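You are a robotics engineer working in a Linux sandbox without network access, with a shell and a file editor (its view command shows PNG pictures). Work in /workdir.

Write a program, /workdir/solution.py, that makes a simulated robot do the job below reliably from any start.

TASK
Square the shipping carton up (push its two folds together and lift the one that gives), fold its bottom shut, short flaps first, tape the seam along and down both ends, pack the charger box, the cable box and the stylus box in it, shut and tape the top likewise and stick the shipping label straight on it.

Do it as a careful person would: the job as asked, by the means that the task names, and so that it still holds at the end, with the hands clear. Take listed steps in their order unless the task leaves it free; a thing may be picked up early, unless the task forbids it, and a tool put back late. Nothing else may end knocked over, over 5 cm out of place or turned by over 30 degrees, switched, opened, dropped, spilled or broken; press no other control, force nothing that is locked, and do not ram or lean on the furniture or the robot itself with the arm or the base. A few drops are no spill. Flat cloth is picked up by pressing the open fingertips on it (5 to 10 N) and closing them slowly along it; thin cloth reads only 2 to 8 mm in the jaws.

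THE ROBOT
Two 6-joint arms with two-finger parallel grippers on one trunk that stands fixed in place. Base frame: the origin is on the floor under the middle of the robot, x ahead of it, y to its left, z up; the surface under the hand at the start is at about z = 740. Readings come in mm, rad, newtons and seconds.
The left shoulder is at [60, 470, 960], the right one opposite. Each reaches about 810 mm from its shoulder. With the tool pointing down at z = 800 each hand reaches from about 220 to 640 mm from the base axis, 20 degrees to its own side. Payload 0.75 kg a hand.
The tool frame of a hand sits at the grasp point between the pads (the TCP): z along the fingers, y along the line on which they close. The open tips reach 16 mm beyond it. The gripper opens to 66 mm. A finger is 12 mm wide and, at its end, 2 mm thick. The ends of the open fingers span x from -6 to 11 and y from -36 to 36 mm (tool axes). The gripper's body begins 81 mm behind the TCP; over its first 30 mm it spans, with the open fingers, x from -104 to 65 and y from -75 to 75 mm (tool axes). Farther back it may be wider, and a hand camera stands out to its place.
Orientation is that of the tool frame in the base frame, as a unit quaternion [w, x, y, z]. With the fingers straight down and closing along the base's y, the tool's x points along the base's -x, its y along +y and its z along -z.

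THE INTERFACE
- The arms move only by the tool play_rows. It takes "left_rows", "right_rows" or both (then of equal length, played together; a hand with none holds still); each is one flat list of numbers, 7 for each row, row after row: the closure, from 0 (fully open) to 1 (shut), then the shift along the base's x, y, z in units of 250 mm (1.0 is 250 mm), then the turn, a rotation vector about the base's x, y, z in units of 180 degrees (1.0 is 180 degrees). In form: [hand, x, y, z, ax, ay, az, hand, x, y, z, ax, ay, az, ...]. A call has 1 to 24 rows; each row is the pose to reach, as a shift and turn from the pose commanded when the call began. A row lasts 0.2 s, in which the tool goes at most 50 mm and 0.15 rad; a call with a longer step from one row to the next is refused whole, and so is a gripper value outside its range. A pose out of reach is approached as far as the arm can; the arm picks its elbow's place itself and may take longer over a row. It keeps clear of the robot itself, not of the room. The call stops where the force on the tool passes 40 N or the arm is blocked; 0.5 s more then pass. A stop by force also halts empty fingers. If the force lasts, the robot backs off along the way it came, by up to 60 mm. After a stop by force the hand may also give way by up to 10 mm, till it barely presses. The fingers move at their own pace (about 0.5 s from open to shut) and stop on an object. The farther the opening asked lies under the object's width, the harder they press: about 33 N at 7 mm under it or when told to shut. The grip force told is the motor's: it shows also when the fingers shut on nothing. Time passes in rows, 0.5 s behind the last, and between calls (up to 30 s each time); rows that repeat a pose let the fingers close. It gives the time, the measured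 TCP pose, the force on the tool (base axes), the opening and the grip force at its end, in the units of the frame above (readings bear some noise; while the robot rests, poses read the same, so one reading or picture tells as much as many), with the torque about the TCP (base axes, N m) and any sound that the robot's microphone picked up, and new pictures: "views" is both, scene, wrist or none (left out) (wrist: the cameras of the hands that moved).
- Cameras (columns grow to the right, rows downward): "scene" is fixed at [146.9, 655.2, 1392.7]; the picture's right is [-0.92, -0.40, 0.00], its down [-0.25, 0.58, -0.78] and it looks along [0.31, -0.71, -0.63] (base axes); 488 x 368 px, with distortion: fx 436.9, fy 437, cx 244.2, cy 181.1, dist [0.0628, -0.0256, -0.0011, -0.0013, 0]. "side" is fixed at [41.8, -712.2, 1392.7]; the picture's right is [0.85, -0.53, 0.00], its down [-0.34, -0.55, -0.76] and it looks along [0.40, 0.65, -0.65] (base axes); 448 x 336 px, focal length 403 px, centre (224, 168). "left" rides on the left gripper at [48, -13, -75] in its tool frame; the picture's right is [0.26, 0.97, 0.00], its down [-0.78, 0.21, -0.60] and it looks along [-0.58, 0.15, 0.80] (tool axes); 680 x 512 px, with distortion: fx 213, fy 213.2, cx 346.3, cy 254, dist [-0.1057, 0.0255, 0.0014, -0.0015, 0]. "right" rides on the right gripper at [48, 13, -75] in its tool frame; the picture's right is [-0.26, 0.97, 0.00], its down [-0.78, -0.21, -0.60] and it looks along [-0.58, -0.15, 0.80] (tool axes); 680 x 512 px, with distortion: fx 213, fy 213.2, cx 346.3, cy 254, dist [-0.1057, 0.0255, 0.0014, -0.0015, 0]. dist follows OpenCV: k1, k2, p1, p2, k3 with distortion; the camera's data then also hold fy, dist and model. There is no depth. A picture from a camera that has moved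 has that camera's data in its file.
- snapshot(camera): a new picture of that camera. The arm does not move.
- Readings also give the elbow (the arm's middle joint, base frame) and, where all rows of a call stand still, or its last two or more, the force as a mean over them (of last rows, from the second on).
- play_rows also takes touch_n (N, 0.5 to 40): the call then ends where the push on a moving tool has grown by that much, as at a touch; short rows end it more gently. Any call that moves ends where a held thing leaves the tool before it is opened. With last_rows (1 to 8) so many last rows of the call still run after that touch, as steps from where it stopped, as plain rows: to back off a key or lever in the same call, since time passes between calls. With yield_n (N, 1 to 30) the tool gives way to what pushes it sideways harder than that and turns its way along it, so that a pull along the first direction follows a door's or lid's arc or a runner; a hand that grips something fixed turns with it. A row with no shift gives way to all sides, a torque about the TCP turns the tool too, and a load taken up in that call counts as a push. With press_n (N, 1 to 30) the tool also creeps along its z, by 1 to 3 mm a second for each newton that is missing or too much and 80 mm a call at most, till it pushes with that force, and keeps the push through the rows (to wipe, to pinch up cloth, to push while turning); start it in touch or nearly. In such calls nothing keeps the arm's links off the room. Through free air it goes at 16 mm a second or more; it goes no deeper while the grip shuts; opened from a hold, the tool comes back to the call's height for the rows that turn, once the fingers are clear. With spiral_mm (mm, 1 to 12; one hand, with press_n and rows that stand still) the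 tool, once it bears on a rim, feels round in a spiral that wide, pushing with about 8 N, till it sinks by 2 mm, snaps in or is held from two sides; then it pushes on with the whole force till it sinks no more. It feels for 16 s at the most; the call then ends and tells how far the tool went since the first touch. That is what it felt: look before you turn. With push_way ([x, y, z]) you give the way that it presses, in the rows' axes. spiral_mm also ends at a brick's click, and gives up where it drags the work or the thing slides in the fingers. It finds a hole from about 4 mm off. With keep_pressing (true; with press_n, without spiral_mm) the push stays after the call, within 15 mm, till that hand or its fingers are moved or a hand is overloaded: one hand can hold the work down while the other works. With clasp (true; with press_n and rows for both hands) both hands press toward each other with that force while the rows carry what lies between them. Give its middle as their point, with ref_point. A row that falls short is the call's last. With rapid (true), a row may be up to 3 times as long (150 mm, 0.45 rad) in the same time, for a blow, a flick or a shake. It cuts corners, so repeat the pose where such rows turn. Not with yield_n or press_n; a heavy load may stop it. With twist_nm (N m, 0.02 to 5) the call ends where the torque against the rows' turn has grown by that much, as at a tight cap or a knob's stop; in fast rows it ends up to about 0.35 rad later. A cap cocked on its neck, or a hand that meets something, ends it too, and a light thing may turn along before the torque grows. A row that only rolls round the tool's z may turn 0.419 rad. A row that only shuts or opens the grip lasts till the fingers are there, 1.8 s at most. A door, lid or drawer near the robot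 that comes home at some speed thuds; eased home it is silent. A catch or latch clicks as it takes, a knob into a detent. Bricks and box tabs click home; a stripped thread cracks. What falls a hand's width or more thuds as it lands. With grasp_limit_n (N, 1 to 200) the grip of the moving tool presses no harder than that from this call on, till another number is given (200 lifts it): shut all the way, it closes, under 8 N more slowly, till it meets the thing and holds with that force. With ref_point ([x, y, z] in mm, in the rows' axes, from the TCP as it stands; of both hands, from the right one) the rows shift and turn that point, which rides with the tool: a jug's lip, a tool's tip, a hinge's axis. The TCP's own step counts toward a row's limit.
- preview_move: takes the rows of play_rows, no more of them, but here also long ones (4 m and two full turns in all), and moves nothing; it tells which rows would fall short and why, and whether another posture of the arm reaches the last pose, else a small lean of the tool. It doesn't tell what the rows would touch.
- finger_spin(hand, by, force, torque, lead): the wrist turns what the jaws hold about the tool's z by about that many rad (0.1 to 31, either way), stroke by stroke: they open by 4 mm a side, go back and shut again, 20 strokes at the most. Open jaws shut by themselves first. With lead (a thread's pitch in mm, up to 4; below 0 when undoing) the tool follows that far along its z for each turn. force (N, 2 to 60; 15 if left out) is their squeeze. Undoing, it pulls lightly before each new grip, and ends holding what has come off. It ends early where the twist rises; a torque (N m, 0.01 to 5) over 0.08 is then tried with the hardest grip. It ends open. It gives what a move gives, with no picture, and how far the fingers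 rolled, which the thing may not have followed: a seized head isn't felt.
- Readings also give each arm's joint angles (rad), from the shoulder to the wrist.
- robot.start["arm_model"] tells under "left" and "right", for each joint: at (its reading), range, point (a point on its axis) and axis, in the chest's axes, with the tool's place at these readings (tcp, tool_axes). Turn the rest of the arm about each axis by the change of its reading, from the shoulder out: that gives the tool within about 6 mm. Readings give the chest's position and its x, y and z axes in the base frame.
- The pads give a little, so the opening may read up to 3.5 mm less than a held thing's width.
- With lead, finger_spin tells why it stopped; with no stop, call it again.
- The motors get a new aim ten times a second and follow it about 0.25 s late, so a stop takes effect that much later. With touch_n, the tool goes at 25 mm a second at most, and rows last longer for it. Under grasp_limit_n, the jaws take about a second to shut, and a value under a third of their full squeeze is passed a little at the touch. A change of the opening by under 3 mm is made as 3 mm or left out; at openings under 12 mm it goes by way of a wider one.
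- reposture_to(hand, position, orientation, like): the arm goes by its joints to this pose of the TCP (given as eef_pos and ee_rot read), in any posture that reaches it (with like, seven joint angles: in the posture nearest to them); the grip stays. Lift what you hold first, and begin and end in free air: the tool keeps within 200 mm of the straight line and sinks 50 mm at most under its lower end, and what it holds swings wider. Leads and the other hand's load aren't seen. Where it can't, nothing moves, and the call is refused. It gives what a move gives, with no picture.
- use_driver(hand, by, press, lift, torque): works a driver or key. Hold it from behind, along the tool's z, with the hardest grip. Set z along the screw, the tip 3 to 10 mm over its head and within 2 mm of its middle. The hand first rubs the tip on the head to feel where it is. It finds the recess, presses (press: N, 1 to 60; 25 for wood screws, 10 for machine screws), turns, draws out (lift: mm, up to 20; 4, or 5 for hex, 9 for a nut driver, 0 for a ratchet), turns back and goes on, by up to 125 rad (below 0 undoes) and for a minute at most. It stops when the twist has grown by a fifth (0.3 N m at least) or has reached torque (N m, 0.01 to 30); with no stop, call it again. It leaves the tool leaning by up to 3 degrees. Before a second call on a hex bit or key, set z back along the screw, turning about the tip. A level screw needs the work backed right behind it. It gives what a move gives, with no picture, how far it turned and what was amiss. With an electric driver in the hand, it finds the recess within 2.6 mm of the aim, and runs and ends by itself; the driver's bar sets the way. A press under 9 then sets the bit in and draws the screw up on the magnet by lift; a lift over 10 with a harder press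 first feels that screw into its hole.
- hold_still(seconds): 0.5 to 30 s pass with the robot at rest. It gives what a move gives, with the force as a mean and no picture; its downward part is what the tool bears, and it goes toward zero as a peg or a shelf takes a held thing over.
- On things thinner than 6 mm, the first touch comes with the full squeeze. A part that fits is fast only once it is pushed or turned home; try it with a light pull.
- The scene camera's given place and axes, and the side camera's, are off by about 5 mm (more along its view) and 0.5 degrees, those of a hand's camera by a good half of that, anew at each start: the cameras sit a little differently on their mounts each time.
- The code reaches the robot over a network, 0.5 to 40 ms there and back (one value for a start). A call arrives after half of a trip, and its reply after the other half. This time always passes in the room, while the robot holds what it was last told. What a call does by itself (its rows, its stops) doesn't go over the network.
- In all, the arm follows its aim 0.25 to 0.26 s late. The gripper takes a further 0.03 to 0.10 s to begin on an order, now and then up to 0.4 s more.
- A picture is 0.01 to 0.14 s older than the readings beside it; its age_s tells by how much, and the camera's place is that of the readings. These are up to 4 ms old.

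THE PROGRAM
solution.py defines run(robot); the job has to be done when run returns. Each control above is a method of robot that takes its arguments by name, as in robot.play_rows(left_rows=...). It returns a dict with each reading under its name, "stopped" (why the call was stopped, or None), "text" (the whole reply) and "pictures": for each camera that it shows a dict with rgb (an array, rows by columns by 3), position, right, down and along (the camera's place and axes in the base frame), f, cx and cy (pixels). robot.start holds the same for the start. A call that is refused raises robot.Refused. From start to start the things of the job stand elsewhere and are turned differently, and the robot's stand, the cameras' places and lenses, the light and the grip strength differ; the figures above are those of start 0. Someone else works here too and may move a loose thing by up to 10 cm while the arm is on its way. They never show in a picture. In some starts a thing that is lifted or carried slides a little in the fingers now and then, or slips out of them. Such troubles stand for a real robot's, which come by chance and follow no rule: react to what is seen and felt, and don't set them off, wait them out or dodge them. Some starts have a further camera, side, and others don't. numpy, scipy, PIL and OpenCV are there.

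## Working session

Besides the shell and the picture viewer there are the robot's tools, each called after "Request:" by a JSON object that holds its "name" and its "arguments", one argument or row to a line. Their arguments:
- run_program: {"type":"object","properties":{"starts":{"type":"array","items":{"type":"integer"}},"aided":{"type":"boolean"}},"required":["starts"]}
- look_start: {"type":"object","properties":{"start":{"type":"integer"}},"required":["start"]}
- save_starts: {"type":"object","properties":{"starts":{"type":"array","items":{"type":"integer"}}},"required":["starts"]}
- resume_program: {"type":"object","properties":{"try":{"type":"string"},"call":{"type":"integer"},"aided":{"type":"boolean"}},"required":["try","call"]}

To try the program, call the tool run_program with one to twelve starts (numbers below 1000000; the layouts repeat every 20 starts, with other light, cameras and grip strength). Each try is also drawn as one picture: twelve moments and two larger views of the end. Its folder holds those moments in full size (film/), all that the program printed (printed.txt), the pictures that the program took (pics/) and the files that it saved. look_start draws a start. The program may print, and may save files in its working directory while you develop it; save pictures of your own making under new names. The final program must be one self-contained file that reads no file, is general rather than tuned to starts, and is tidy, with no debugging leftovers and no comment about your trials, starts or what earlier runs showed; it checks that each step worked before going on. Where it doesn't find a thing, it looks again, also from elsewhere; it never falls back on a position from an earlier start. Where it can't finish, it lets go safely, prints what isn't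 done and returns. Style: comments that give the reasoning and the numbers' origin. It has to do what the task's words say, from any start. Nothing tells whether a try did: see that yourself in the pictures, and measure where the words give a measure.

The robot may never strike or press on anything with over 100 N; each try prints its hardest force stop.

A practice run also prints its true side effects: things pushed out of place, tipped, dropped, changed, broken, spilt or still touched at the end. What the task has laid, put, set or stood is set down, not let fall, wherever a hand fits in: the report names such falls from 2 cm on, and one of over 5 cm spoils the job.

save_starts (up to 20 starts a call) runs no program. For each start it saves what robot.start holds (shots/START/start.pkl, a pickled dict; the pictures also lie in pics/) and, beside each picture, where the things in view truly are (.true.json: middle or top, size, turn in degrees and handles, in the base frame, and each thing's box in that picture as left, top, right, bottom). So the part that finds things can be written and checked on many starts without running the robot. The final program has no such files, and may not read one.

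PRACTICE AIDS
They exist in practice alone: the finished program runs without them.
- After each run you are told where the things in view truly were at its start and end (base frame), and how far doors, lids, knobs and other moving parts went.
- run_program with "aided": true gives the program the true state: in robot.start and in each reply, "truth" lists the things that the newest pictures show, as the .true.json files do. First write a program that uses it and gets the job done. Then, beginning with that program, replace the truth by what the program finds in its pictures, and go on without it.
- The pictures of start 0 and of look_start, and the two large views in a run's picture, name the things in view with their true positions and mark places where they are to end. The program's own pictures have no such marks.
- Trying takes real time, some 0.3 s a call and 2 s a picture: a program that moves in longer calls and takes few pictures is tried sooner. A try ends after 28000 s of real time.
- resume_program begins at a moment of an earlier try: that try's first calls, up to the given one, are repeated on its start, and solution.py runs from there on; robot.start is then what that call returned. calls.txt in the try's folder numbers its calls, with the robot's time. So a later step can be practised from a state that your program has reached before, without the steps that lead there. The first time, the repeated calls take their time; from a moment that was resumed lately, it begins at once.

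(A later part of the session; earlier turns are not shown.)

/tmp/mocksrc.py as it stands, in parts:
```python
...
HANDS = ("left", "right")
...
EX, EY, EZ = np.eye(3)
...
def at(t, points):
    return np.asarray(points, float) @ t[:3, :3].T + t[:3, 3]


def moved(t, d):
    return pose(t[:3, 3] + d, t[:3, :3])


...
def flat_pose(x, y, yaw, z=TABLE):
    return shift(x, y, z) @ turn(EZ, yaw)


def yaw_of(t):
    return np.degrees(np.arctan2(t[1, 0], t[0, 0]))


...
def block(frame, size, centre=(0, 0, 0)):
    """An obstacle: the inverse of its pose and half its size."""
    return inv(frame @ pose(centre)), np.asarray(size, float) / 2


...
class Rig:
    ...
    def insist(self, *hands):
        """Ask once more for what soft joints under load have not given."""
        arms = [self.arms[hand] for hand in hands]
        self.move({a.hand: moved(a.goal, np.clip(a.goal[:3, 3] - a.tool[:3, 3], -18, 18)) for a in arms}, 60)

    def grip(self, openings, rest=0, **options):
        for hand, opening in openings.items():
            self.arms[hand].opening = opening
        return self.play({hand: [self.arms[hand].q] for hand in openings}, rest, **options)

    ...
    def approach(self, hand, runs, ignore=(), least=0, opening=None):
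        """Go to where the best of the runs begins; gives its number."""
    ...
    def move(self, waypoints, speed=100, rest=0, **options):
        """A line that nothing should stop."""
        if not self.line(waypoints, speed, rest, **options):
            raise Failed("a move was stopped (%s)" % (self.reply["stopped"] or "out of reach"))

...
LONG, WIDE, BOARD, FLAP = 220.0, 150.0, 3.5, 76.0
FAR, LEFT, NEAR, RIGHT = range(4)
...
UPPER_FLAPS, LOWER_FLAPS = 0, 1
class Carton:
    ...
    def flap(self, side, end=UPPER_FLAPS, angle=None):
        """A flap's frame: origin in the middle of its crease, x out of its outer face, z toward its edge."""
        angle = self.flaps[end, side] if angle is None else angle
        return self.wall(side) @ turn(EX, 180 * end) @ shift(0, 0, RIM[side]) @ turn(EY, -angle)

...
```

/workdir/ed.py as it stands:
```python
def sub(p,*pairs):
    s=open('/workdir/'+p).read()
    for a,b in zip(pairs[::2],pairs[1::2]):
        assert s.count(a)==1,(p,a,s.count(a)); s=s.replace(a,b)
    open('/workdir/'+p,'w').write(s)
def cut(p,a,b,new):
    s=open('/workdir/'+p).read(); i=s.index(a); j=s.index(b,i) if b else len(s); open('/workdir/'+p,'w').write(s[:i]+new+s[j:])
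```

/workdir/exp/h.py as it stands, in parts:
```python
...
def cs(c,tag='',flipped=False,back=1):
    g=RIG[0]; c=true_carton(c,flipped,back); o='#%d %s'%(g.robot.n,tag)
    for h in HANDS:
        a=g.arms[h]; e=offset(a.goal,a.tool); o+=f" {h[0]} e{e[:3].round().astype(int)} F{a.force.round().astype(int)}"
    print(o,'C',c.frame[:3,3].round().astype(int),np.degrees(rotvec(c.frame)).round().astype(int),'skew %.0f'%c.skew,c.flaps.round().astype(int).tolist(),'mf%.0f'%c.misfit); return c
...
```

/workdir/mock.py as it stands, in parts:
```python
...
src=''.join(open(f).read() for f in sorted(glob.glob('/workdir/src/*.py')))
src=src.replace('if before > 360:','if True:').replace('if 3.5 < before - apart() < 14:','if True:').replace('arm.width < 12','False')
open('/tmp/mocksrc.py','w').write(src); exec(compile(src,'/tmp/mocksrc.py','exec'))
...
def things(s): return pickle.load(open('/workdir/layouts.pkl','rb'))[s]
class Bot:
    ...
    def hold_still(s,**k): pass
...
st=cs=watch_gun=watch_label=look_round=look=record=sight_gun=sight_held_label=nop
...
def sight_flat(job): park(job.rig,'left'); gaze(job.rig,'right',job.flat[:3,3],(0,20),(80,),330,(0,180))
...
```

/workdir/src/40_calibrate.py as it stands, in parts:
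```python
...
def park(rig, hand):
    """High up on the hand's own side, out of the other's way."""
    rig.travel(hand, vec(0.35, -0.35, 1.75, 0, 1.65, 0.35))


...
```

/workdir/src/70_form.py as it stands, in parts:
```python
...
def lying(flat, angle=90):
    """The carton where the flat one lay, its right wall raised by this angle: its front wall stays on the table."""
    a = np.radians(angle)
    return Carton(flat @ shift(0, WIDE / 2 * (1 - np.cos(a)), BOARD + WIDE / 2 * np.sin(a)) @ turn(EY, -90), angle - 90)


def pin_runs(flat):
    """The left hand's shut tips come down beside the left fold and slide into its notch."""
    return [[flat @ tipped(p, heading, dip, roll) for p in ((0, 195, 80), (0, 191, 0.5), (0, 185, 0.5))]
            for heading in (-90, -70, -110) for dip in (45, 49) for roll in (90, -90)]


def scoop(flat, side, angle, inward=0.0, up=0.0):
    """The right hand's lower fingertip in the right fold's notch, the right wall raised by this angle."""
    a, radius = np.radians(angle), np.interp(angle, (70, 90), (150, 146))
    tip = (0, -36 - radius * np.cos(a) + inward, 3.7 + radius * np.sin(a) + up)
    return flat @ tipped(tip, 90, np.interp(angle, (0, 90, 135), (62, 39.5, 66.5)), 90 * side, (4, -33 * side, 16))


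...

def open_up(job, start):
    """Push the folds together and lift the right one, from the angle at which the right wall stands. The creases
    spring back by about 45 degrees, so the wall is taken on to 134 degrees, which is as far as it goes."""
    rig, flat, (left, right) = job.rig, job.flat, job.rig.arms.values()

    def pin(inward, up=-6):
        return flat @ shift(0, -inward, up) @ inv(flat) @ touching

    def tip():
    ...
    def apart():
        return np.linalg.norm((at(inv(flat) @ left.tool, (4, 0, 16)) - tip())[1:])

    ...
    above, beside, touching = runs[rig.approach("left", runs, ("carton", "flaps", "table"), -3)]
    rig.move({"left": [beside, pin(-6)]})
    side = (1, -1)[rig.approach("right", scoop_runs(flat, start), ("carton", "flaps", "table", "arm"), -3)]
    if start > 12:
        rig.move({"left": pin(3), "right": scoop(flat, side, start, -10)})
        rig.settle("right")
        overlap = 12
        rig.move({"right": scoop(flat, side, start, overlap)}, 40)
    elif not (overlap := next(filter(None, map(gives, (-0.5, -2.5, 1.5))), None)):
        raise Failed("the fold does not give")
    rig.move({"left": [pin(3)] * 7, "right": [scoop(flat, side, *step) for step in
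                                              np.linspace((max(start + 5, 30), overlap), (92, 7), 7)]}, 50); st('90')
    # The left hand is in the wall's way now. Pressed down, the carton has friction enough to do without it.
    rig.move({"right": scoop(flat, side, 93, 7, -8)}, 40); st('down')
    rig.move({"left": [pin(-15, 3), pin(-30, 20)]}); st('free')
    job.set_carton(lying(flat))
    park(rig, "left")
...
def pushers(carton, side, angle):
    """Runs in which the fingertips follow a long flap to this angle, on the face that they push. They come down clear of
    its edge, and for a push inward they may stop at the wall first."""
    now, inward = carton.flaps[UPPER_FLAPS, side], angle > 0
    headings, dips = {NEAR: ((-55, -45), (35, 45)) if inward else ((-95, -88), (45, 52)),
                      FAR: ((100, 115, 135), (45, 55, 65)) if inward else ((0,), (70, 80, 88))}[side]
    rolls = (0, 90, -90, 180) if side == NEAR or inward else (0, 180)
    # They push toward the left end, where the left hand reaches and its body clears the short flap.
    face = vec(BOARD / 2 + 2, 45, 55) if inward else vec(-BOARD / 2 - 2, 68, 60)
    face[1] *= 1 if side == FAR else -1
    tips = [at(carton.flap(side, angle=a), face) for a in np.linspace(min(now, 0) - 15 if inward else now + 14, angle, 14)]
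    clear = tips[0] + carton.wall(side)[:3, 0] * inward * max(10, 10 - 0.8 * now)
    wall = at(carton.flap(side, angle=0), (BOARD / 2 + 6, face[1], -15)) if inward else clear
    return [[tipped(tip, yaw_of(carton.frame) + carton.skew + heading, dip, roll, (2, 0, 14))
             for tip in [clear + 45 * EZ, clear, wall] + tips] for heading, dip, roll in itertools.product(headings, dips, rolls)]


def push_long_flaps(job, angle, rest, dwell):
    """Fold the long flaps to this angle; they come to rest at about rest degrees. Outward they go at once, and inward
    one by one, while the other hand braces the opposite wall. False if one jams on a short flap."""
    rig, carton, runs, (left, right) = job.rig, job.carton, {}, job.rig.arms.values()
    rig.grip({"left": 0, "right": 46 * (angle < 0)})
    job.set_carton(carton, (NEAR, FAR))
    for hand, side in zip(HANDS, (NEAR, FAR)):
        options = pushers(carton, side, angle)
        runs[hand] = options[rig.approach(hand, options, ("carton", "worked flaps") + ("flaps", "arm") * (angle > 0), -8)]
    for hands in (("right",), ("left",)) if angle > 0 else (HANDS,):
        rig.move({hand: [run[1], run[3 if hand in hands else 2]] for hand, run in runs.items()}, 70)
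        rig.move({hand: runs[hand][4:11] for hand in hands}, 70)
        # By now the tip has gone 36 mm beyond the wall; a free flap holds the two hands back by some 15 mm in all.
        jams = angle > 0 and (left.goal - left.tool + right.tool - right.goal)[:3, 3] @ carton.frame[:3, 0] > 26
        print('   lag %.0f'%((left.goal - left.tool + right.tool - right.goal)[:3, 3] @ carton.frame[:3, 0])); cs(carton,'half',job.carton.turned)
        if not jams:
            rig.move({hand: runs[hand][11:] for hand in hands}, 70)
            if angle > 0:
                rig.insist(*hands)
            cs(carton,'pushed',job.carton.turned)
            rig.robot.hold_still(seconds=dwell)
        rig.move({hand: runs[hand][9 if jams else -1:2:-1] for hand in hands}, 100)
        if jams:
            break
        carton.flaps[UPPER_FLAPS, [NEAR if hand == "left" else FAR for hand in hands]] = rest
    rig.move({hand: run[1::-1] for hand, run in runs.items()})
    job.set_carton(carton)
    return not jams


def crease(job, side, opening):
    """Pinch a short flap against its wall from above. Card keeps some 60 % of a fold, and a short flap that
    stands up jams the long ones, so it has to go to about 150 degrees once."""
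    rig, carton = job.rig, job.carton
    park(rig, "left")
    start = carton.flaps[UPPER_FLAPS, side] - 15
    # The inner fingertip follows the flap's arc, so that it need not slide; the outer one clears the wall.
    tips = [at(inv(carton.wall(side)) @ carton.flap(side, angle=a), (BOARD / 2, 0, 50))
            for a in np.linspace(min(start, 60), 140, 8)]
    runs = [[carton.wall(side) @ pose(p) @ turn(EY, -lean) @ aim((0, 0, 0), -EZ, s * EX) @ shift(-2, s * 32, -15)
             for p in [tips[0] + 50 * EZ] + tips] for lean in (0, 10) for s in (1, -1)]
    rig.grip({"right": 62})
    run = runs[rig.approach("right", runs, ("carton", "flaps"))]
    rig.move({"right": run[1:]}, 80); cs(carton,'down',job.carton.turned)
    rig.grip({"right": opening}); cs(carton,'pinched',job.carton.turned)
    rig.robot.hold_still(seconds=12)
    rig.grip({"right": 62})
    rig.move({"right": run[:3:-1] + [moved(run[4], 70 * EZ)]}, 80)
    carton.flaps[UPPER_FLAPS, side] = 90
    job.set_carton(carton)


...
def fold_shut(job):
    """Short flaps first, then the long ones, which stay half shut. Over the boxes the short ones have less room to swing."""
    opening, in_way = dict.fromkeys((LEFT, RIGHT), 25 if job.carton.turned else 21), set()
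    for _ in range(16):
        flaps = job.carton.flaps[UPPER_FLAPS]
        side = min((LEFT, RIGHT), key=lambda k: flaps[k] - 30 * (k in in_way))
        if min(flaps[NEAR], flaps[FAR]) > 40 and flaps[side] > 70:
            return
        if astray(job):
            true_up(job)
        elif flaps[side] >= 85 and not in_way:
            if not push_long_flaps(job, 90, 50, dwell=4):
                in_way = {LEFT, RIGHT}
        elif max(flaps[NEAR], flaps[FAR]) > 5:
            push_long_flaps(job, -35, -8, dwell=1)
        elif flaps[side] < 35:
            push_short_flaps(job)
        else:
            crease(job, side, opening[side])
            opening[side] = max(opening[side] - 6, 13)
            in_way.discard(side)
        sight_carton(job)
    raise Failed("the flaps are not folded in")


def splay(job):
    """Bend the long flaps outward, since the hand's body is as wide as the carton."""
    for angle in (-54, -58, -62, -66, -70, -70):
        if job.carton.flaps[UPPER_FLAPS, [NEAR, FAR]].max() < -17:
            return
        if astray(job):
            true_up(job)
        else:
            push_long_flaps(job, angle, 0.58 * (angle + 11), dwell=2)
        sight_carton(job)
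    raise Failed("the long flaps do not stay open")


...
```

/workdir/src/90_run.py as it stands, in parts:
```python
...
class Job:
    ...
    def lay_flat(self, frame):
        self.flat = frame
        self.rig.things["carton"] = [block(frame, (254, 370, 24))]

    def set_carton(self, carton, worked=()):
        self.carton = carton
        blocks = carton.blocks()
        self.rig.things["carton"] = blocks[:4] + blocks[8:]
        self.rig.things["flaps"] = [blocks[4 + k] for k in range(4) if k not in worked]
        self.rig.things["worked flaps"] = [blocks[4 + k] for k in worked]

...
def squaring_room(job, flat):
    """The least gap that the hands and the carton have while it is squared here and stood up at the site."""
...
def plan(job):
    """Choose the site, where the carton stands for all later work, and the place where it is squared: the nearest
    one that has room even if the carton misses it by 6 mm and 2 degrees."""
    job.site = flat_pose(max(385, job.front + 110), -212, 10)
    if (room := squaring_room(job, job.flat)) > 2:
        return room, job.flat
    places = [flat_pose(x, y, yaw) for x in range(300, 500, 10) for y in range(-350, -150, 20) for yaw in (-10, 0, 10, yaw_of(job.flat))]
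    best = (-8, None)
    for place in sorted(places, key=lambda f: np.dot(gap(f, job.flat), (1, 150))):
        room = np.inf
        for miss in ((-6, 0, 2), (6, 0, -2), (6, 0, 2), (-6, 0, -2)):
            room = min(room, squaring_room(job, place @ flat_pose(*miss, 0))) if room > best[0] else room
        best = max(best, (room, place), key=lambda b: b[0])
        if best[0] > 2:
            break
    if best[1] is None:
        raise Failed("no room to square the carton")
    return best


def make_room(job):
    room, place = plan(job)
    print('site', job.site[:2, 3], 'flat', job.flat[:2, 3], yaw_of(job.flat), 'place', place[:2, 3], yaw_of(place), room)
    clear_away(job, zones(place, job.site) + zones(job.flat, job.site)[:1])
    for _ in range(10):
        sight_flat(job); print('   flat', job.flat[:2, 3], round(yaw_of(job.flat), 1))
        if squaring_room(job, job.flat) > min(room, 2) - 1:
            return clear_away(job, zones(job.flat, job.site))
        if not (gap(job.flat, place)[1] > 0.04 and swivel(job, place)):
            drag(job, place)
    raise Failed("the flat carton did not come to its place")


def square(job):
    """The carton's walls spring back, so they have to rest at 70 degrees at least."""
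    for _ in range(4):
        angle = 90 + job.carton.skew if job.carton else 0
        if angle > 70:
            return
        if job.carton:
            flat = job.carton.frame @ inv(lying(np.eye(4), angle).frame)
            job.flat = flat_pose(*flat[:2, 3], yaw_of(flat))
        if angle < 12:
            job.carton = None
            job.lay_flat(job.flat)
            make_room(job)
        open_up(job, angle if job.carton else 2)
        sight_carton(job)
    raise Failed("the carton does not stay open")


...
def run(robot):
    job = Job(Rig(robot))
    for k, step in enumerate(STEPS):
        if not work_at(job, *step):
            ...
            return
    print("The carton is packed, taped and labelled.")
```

```bash
cd /workdir && sed -n '/^def open_up/,/^def stand_up/p' runs/088_start1/solution.py | tail -22; for d in runs/088_start*; do grep -E "^#[0-9]+ (90|free|134|down|[0-9]+) " $d/out.txt | sed 's/ b:.*//' | cut -c1-150; done; cat ed.py
```

```text
    job.carton, job.doubts = lying(flat, start), [lying(flat, angle) for angle in (2, 15, 30, 45, 60, 80)]
    rig.grip({"left": 0, "right": 66}, grasp_limit_n=FIRM)
    runs = pin_runs(flat)
    above, beside, touching = runs[rig.approach("left", runs, ("carton", "flaps", "table"), -3)]
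    rig.move({"left": [beside, pin(-6)]})
    side = (1, -1)[rig.approach("right", scoop_runs(flat, start), ("carton", "flaps", "table", "arm"), -3)]
    if start > 12:
        rig.move({"left": pin(3), "right": scoop(flat, side, start, -10)})
        rig.settle("right")
        overlap = 12
        rig.move({"right": scoop(flat, side, start, overlap)}, 40)
    elif not (overlap := next(filter(None, map(gives, (9.3, 10.6, 8.0))), None)):
        raise Failed("the fold does not give")
    rig.move({"left": [pin(3)] * 7, "right": [scoop(flat, side, *step) for step in
                                              np.linspace((max(start + 5, 30), overlap), (90, 7), 7)]}, 50); st('90')
    rig.move({"left": [pin(-15, 3), pin(-30, 20), pin(-150, 130)]})
    rig.move({"right": [scoop(flat, side, angle, 5) for angle in (100, 110, 120, 128, 134)]}, 50, rest=20); st("134")
    rig.move({"right": [scoop(flat, side, angle, 5) for angle in range(130, 79, -10)] + [scoop(flat, side, 75, -50, 30)]}, 70)
    job.set_carton(lying(flat, 82))


def stand_up(job):
#133 23 l[ 325 -105  752] e[3 1 5] F[-7 21 14] w0 r[ 319 -450  836] e[ 4 -7  2] F[ 0 -7 -6] w66 C [ 323 -225  743] y-91 t1 wall 24,24
#134 90 l[ 326 -103  752] e[4 2 5] F[ 6 -3  2] w0 r[ 319 -324  930] e[ 2 -6  4] F[ -3 -14  17] w66 C [ 324 -226  744] y-91 t1 wall 91,91
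#137 134 l[323  51 879] e[-3  3 -4] F[ 5 -7 -5] w0 r[ 323 -202  879] e[3 1 3] F[-6 -6  4] w66 C [ 324 -224  742] y-91 t0 wall 135,135
#205 down l e[ 0  2 -2] F[ 4 -3  2] r e[0 2 2] F[2 3 8] C [ 395 -215  868] [ 1  0 11] skew -0 [[0, 56, 0, 136], [1, 0, 1, 0]] mf1
#222 down l e[ 0  5 -4] F[ 6 -1  1] r e[2 0 2] F[-7 -9  3] C [ 397 -225  866] [ 0  0 11] skew -2 [[0, 139, 0, 91], [1, 0, 1, 0]] mf1
#137 23 l[466 -75 750] e[13  8  4] F[-6 16 10] w0 r[ 400 -416  834] e[  1 -12   0] F[ -4 -10  -5] w66 C [ 448 -191  744] y-102 t1 wall 24,24
#138 90 l[466 -75 750] e[13  7  4] F[5 2 0] w0 r[ 425 -293  930] e[ 3 -2  5] F[-8 -4  6] w66 C [ 446 -193  745] y-102 t2 wall 92,92
#166 90 l[ 466 -100  750] e[10  5  5] F[-7 15  8] w0 r[ 422 -316  930] e[ 2 -2  5] F[-11  -6   9] w65 C [ 443 -217  743] y-102 t1 wall 92,92
#169 134 l[487  45 879] e[-3  1 -3] F[ 9 -7 -5] w0 r[ 446 -201  879] e[1 1 2] F[-6 -4  3] w66 C [ 443 -217  742] y-102 t0 wall 135,135
#240 down l e[-4  3  0] F[ 7 -2  3] r e[0 3 3] F[3 3 8] C [ 402 -210  867] [ 0  0 11] skew 1 [[-16, 56, 0, 136], [0, 0, 2, 0]] mf1
#256 down l e[-1  2 -3] F[ 4 -2  2] r e[0 0 4] F[-7 -8  5] C [ 403 -218  867] [ 0  0 12] skew 0 [[-16, 139, 0, 91], [1, 0, 0, 0]] mf1
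#151 23 l[425 -46 751] e[26 14  5] F[ 1 20 12] w0 r[ 351 -387  833] e[  1 -11  -1] F[ -7 -13  -5] w66 C [ 400 -168  742] y-104 t0 wall 22,22
#152 90 l[420 -48 752] e[21 11  5] F[12  3  0] w0 r[ 373 -273  930] e[ 3 -4  5] F[-12 -12  11] w65 C [ 395 -173  743] y-104 t0 wall 88,88
#155 134 l[425  92 881] e[-2  1 -1] F[ 6 -6 -6] w0 r[ 393 -154  879] e[1 2 2] F[-6 -4  3] w66 C [ 386 -178  742] y-101 t0 wall 135,135
#225 down l e[-1  1 -6] F[ 5 -2  1] r e[ 0 -1  4] F[ -9 -12   4] C [ 388 -216  866] [ 0  0 11] skew 0 [[1, 136, 0, 56], [1, 0, 1, 0]] mf1
#239 down l e[-1  1 -6] F[ 6 -3  2] r e[-1  1  3] F[3 3 8] C [ 388 -211  869] [ 1  0 11] skew -1 [[1, 91, 0, 137], [1, 0, 0, 0]] mf1
#190 23 l[400 -43 753] e[5 5 7] F[-7 12  2] w0 r[ 522 -369  838] e[  7 -19   4] F[  0 -11  -3] w66 C [ 436 -151  745] y-68 t2 wall 26,2?
#191 90 l[404 -41 754] e[9 6 7] F[ 0  4 -1] w0 r[ 479 -257  932] e[  8 -14   7] F[17 -8  3] w66 C [ 440 -154  747] y-70 t3 wall 91,2?
#194 134 l[338  97 880] e[ 0  3 -2] F[ 5 -6 -4] w0 r[ 431 -136  878] e[2 1 1] F[-8 -5  1] w66 C [409 -78 742] y-63 t0 wall 37,2?
#212 90 l[358  19 753] e[ 0 -2  7] F[-7 13 12] w0 r[ 459 -172  932] e[ 3 -3  7] F[9 0 2] w66 C [413 -87 743] y-62 t1 wall 95,95
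#215 134 l[290 162 884] e[0 3 2] F[ 2 -7 -6] w0 r[406 -65 877] e[1 1 0] F[-8 -8  1] w66 C [377 -16 742] y-65 t0 wall 38,38
#165 23 l[ 413 -141  750] e[5 2 4] F[-14  25  14] w0 r[ 417 -498  839] e[  5 -26   5] F[  9 -26  -1] w66 C [ 414 -267  762] y-90 t9 wall 2,2?
#184 23 l[ 431 -129  753] e[23 14  7] F[-4 17  1] w0 r[ 415 -478  837] e[  2 -12   3] F[ -3 -10  -4] w66 C [ 427 -256  745] y-93 t2 wall 25,2?
#185 90 l[ 418 -138  753] e[9 4 8] F[ 5 -4 -2] w0 r[ 414 -356  932] e[2 0 7] F[ 3 -2 12] w65 C [ 417 -267  746] y-91 t2 wall 95,2?
#188 134 l[408  12 882] e[0 1 0] F[ 6 -8 -6] w0 r[ 413 -241  881] e[1 1 4] F[-7 -3  5] w66 C [ 416 -266  742] y-91 t0 wall 135,2?
#254 down l e[-2  0 -2] F[ 6 -3  3] r e[2 2 4] F[3 3 8] C [ 404 -218  866] [ 0  0 10] skew -3 [[-1, 56, 0, 138], [0, 0, 1, 0]] mf1
#269 down l e[-3  1 -2] F[ 6 -3  2] r e[1 2 4] F[ -9 -10   4] C [ 404 -229  866] [ 0  0 11] skew -2 [[-1, 142, 0, 93], [1, 0, 1, 0]] mf1
#145 23 l[388 -95 753] e[18  6  7] F[-3 18 11] w0 r[ 321 -437  834] e[ 2 -5  0] F[-2 -5 -8] w66 C [ 362 -210  742] y-102 t0 wall 23,2?
#146 90 l[387 -94 753] e[17  6  7] F[9 4 2] w0 r[ 348 -317  930] e[ 6 -8  5] F[-12 -19  14] w66 C [ 361 -215  743] y-101 t1 wall 91,2?
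#149 134 l[400  53 883] e[2 2 0] F[ 6 -6 -6] w0 r[ 367 -196  880] e[4 1 3] F[-7 -6  4] w66 C [ 356 -212  742] y-101 t0 wall 135,2?
#219 down l e[ 0  1 -2] F[ 7 -4  1] r e[0 2 1] F[2 3 8] C [ 384 -211  869] [ 1  0 11] skew 0 [[1, 56, 0, 137], [1, 0, 1, 0]] mf1
#233 down l e[ 0  0 -4] F[ 7 -3  3] r e[1 1 4] F[ -8 -10   4] C [ 384 -220  867] [ 0  0 12] skew -0 [[1, 141, 0, 91], [1, 0, 1, 0]] mf1
def sub(p,*pairs):
    s=open('/workdir/'+p).read()
    for a,b in zip(pairs[::2],pairs[1::2]):
        assert s.count(a)==1,(p,a,s.count(a)); s=s.replace(a,b)
    open('/workdir/'+p,'w').write(s)
def cut(p,a,b,new):
    s=open('/workdir/'+p).read(); i=s.index(a); j=s.index(b,i) if b else len(s); open('/workdir/'+p,'w').write(s[:i]+new+s[j:])
```

```bash
cd /workdir && cat > /tmp/e1.py <<'E'
import sys; sys.path.insert(0,'/workdir')
from ed import *
sub('src/90_run.py',
'''        self.rig.things["carton"] = [block(frame, (254, 370, 24))]
''','''        self.rig.things.update({"carton": [block(frame, (254, 370, 24))], "flaps": [], "worked flaps": []})
''',
'''    one that has room even if the carton misses it by 6 mm and 2 degrees."""
    job.site = flat_pose(max(385, job.front + 110), -212, 10)
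    if (room := squaring_room(job, job.flat)) > 2:
        return room, job.flat
    places = [flat_pose(x, y, yaw) for x in range(300, 500, 10) for y in range(-350, -150, 20) for yaw in (-10, 0, 10, yaw_of(job.flat))]
''','''    one that has room even if the carton misses it by 6 mm and 2 degrees. The carton has to lie about straight,
    since a stretched arm is too soft."""
    job.site = flat_pose(max(385, job.front + 110), -212, 10)
    if abs(yaw_of(job.flat)) < 13 and (room := squaring_room(job, job.flat)) > 2:
        return room, job.flat
    places = [flat_pose(x, y, yaw) for x in range(300, 460, 10) for y in range(-350, -150, 20)
              for yaw in (-10, 0, 10, np.clip(yaw_of(job.flat), -10, 10))]
''',
'''    for _ in range(10):
        sight_flat(job); print('   flat', job.flat[:2, 3], round(yaw_of(job.flat), 1))
        if squaring_room(job, job.flat) > min(room, 2) - 1:
''','''    for attempt in range(10):
        sight_flat(job); print('   flat', job.flat[:2, 3], round(yaw_of(job.flat), 1))
        if squaring_room(job, job.flat) > min(room, 2) - 1 and (abs(yaw_of(job.flat)) < 14 or attempt > 4):
''',
'''    for _ in range(4):
        angle = 90 + job.carton.skew''','''    for press in (0, 2, 3, 3):
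        angle = 90 + job.carton.skew''',
'open_up(job, angle if job.carton else 2)','open_up(job, angle if job.carton else 2, press)')
sub('src/70_form.py',
'for dip in (45, 49) for roll in (90, -90)]','for dip in (42, 45) for roll in (90, -90)]',
'def open_up(job, start):','def open_up(job, start, press):',
'if 3.5 < before - apart() < 14:','if 4 < before - apart() < 10:',
'map(gives, (-0.5, -2.5, 1.5))','map(gives, (0, 2, -2, 4, -4, 1, 6))')
cut('src/70_form.py','''    rig.move({"left": [pin(3)] * 7''','''    rig.move({"right": [scoop(flat, side, angle, 5) for angle in range(130''','''    rig.move({"left": [pin(3)] * 7, "right": [scoop(flat, side, *step) for step in
                                              np.linspace((max(start + 5, 30), overlap), (82, 8), 7)]}, 50); st('82')
    # The left hand gets in the wall's way now. The right one bears down enough for the table's friction to take over.
    rig.move({"left": [pin(-2), pin(-18, 0), pin(-45, 25)],
              "right": [scoop(flat, side, angle, 6, -press) for angle in (92, 100, 102)]}, 40); st('free')
    job.set_carton(lying(flat, 102))
    park(rig, "left")
    rig.move({"right": [scoop(flat, side, angle, 5, up) for angle, up in ((110, -press), (120, 0), (128, 0), (134, 0))]},
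             50, rest=20); st("134")
''')
sub('src/70_form.py',
'''    wall = at(carton.flap(side, angle=0), (BOARD / 2 + 6, face[1], -15)) if inward else clear
''','''    # The higher the brace, the less the carton tips; an upright flap bears it near its crease.
    brace = at(carton.flap(side, angle=min(now, 0)), (BOARD / 2 + 5, face[1], 16 if now < 8 else -11)) if inward else clear
''','[clear + 45 * EZ, clear, wall] + tips]','[clear + 45 * EZ, clear, brace] + tips]',
'they may stop at the wall first','they may brace the carton first')
cut('src/70_form.py','def push_long_flaps','def crease','''def ready_pushers(job, angle):
    rig, runs = job.rig, {}
    rig.grip({"left": 0, "right": 46 * (angle < 0)})
    job.set_carton(job.carton, (NEAR, FAR))
    for hand, side in zip(HANDS, (NEAR, FAR)):
        options = pushers(job.carton, side, angle)
        runs[hand] = options[rig.approach(hand, options, ("carton", "worked flaps") + ("flaps", "arm") * (angle > 0), -8)]
    return runs


def open_long_flaps(job, angle):
    """Bend both long flaps outward at once. Card keeps 58 % of what a fold has beyond 11 degrees."""
    rig, runs = job.rig, ready_pushers(job, angle)
    rig.move({hand: run[1:] for hand, run in runs.items()}, 70); cs(job.carton,'pushed',job.carton.turned)
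    rig.robot.hold_still(seconds=2)
    rig.move({hand: run[::-1] for hand, run in runs.items()})
    job.carton.flaps[UPPER_FLAPS, [NEAR, FAR]] = 0.58 * (angle + 11)
    job.set_carton(job.carton)


def shut_long_flaps(job):
    """Fold the long flaps flat one by one, while the other hand braces the carton. False if one jams on a short flap."""
    rig, carton, runs = job.rig, job.carton, ready_pushers(job, 90)
    for hand, other, side in (("right", "left", FAR), ("left", "right", NEAR)):
        rig.move({hand: runs[hand][1:4:2], other: runs[other][1:3]}, 70)
        rig.move({hand: runs[hand][4:11]}, 70); cs(carton,'half',job.carton.turned)
        # Half way the soft wrists lag by some 25 mm. Unless that is made up, the tip slides to the flap's root.
        ways = {hand: runs[hand][10:], other: runs[other][2:3] * 7}
        leads = {h: np.clip((way[0] - rig.arms[h].tool)[:3, 3], -20, 20) for h, way in ways.items()}
        rig.move({h: moved(way[0], leads[h]) for h, way in ways.items()}, 40)
        lags = [(way[0] - rig.arms[h].tool)[:3, 3] @ carton.frame[:3, 0] for h, way in ways.items()]
        jams = abs(lags[0] - lags[1]) > 18; print('   lags', np.array(lags), leads); cs(carton,'led',job.carton.turned)
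        if not jams:
            rig.move({h: [moved(p, s * leads[h]) for p, s in zip(way, np.linspace(1, 0, 7))] for h, way in ways.items()}, 60)
            rig.insist(hand); cs(carton,'pushed',job.carton.turned)
            rig.robot.hold_still(seconds=4)
            carton.flaps[UPPER_FLAPS, side] = 50
        back = runs[hand][9 if jams else -1:2:-1]
        rig.move({hand: back, other: runs[other][2:3] * len(back)})
        if jams:
            break
        runs[hand][2] = moved(runs[hand][2], -27 * EZ * (runs[hand][2][2, 3] > runs[hand][-1][2, 3]))
    rig.move({hand: run[1::-1] for hand, run in runs.items()})
    job.set_carton(carton)
    return not jams


''')
sub('src/70_form.py','if not push_long_flaps(job, 90, 50, dwell=4):','if not shut_long_flaps(job):',
'push_long_flaps(job, -35, -8, dwell=1)','open_long_flaps(job, -35)',
'push_long_flaps(job, angle, 0.58 * (angle + 11), dwell=2)','open_long_flaps(job, angle)')
E
python3 /tmp/e1.py; grep -n "3.5 < before" mock.py; sed -i 's/if 3.5 < before - apart() < 14:/if 4 < before - apart() < 10:/' mock.py; cat exp/chk.py; grep -n "def park" -A22 src/40_calibrate.py src/30_view.py | cut -d- -f3- | head -30
```

```text
4:src=src.replace('if before > 360:','if True:').replace('if 3.5 < before - apart() < 14:','if True:').replace('arm.width < 12','False')

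# ---- harness: real perception, errors against the truth are logged only
SEEN=[]; _look=look
def look(rig,name):
    v=_look(rig,name); SEEN.append(v); return v
def record(job_,kind,views,**k):
    g=job_.rig; V=[]
    for v in views:
        d={a:b for a,b in vars(v).items() if a not in('rgb','log','free','tones','likeness','grain','coarse','depth')}; d['png']=cv2.imencode('.png',v.rgb.astype(np.uint8))[1]; d['fpng']=cv2.imencode('.png',v.free)[1]; V.append(d)
    with open('data.pkl','ab') as f: pickle.dump(dict(k,kind=kind,n=g.robot.n,views=V,truth=g.robot.truth),f)
def _err(F,G,per=360): d=inv(G)@F; return 'err %.0f %.0f %.1f'%(d[0,3],d[1,3],wrap(yaw_of(d),per))
def _report(job,name,a):
    T=job.rig.robot.truth
    if not T: return ''
    if name=='survey': return 'front %.0f left %.0f '%(job.front,job.left_edge)+' | '.join([_err(job.flat,flat_now()),_err(job.gun,tpose('red tape gun')@shift(0,2,0)),_err(job.label,tpose('shipping label')@turn(EZ,90))]+[_err(b.frame,tpose(b.name),180) for b in job.boxes.values()])
    if name in('sight_box','find_box'): return _err(a[-1].frame,tpose(a[-1].name),180)+' '+str(a[-1].size)
    if name=='sight_flat': return _err(job.flat,flat_now())
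    if name=='sight_gun': return _err(job.gun,tpose('red tape gun')@shift(0,2,0))
    if name=='sight_label': return _err(job.label,tpose('shipping label')@turn(EZ,90))
    if name=='sight_hold':
        G=true_gun(); F=job.rig.arms['right'].tool@job.hold; return 'lean %.1f (%.1f) handle %s roller err %s'%(lean_of(job.hold),lean_of(inv(job.rig.arms['right'].tool)@G),at(job.hold,HANDLE).round(),(at(inv(G)@F,ROLLER)-ROLLER).round())
    if name=='sight_carton':
        c=job.carton; t=true_carton(c,job.carton.turned,4); return '%s y%.0f err %s skew %.0f (%.0f) %s (%s)'%(c.frame[:3,3].round(),yaw_of(c.frame),(offset(t.frame,c.frame)*(1,1,1,57,57,57)).round().astype(int),c.skew,t.skew,c.flaps[0].round().astype(int),t.flaps[0].round().astype(int))
    return ''
def _wrap(name):
    f=globals()[name]
    def g(job,*a):
        SEEN.clear(); S=state_of(job)
        try: r=f(job,*a)
        finally:
            if RECORD or sys.exc_info()[0]: record(job,name,SEEN,args=[getattr(x,'name',x) for x in a],arms={h:dict(vars(job.rig.arms[h])) for h in HANDS},**S)
        try: print('#%d'%job.rig.robot.n,name,_report(job,name,a))
        except Exception as e: print('#%d'%job.rig.robot.n,name,'no report',repr(e))
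        return r
    globals()[name]=g
RECORD=True
for _n in('survey','sight_box','find_box','sight_flat','sight_gun','sight_label','sight_hold','sight_carton','sight_held_label'): _wrap(_n)
STEPS[0]=(STEPS[0][0],survey)
def watch_gun(job,tag):
    if job.rig.robot.truth: ts(job.carton,str(tuple(x if isinstance(x,str) else int(x) for x in tag)),job.carton.turned)
def watch_label(job,tag):
    g=job.rig
    if not g.robot.truth: return
    t=g.robot.truth['shipping label']; a=g.arms['left']; c=true_carton(job.carton,True)
    print('#%d'%g.robot.n,tag,'e',offset(a.goal,a.tool)[:3].round(),'label',(at(inv(c.frame),t['centre'])-(0,0,TOP)).round(),'yaw',t['yaw']-round(yaw_of(c.frame)),'tilt',t['tilt'],np.array(t['foot_top_z'])-845,c.frame[:2,3].round())
src/40_calibrate.py:97:def park(rig, hand):
    """High up on the hand's own side, out of the other's way."""
    rig.travel(hand, vec(0.35, -0.35, 1.75, 0, 1.65, 0.35))


def calibrate(rig):
    """Look at the flat carton from many postures. Gives its pose and the views."""
    views, sightings, flat = [], [], None
    rig.travel("right", aim((330, -270, 1090), (0.1, 0, -1), EY))
    park(rig, "left")
    for hand in ("right", "left"):
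        arm = rig.arms[hand]
        if flat is None:
            flat = find_flat(look(rig, hand))
        choice = viewpoints(rig, hand, flat[:3, 3], (220, 420), (0, 60), 1500)
        visited, count = [], 0
        while count < 7 and len(visited) < 14 and choice:
            # Postures that differ most tell the joints' errors apart best.
            q = max(choice, key=lambda q: min((np.linalg.norm((q - v) * (2, 2, 2, 1, 1, 0.5)) for v in visited),
                                              default=-np.abs(q - arm.q).sum()))
            visited.append(q)
            rig.travel(hand, q)
            views.append(look(rig, hand))
```

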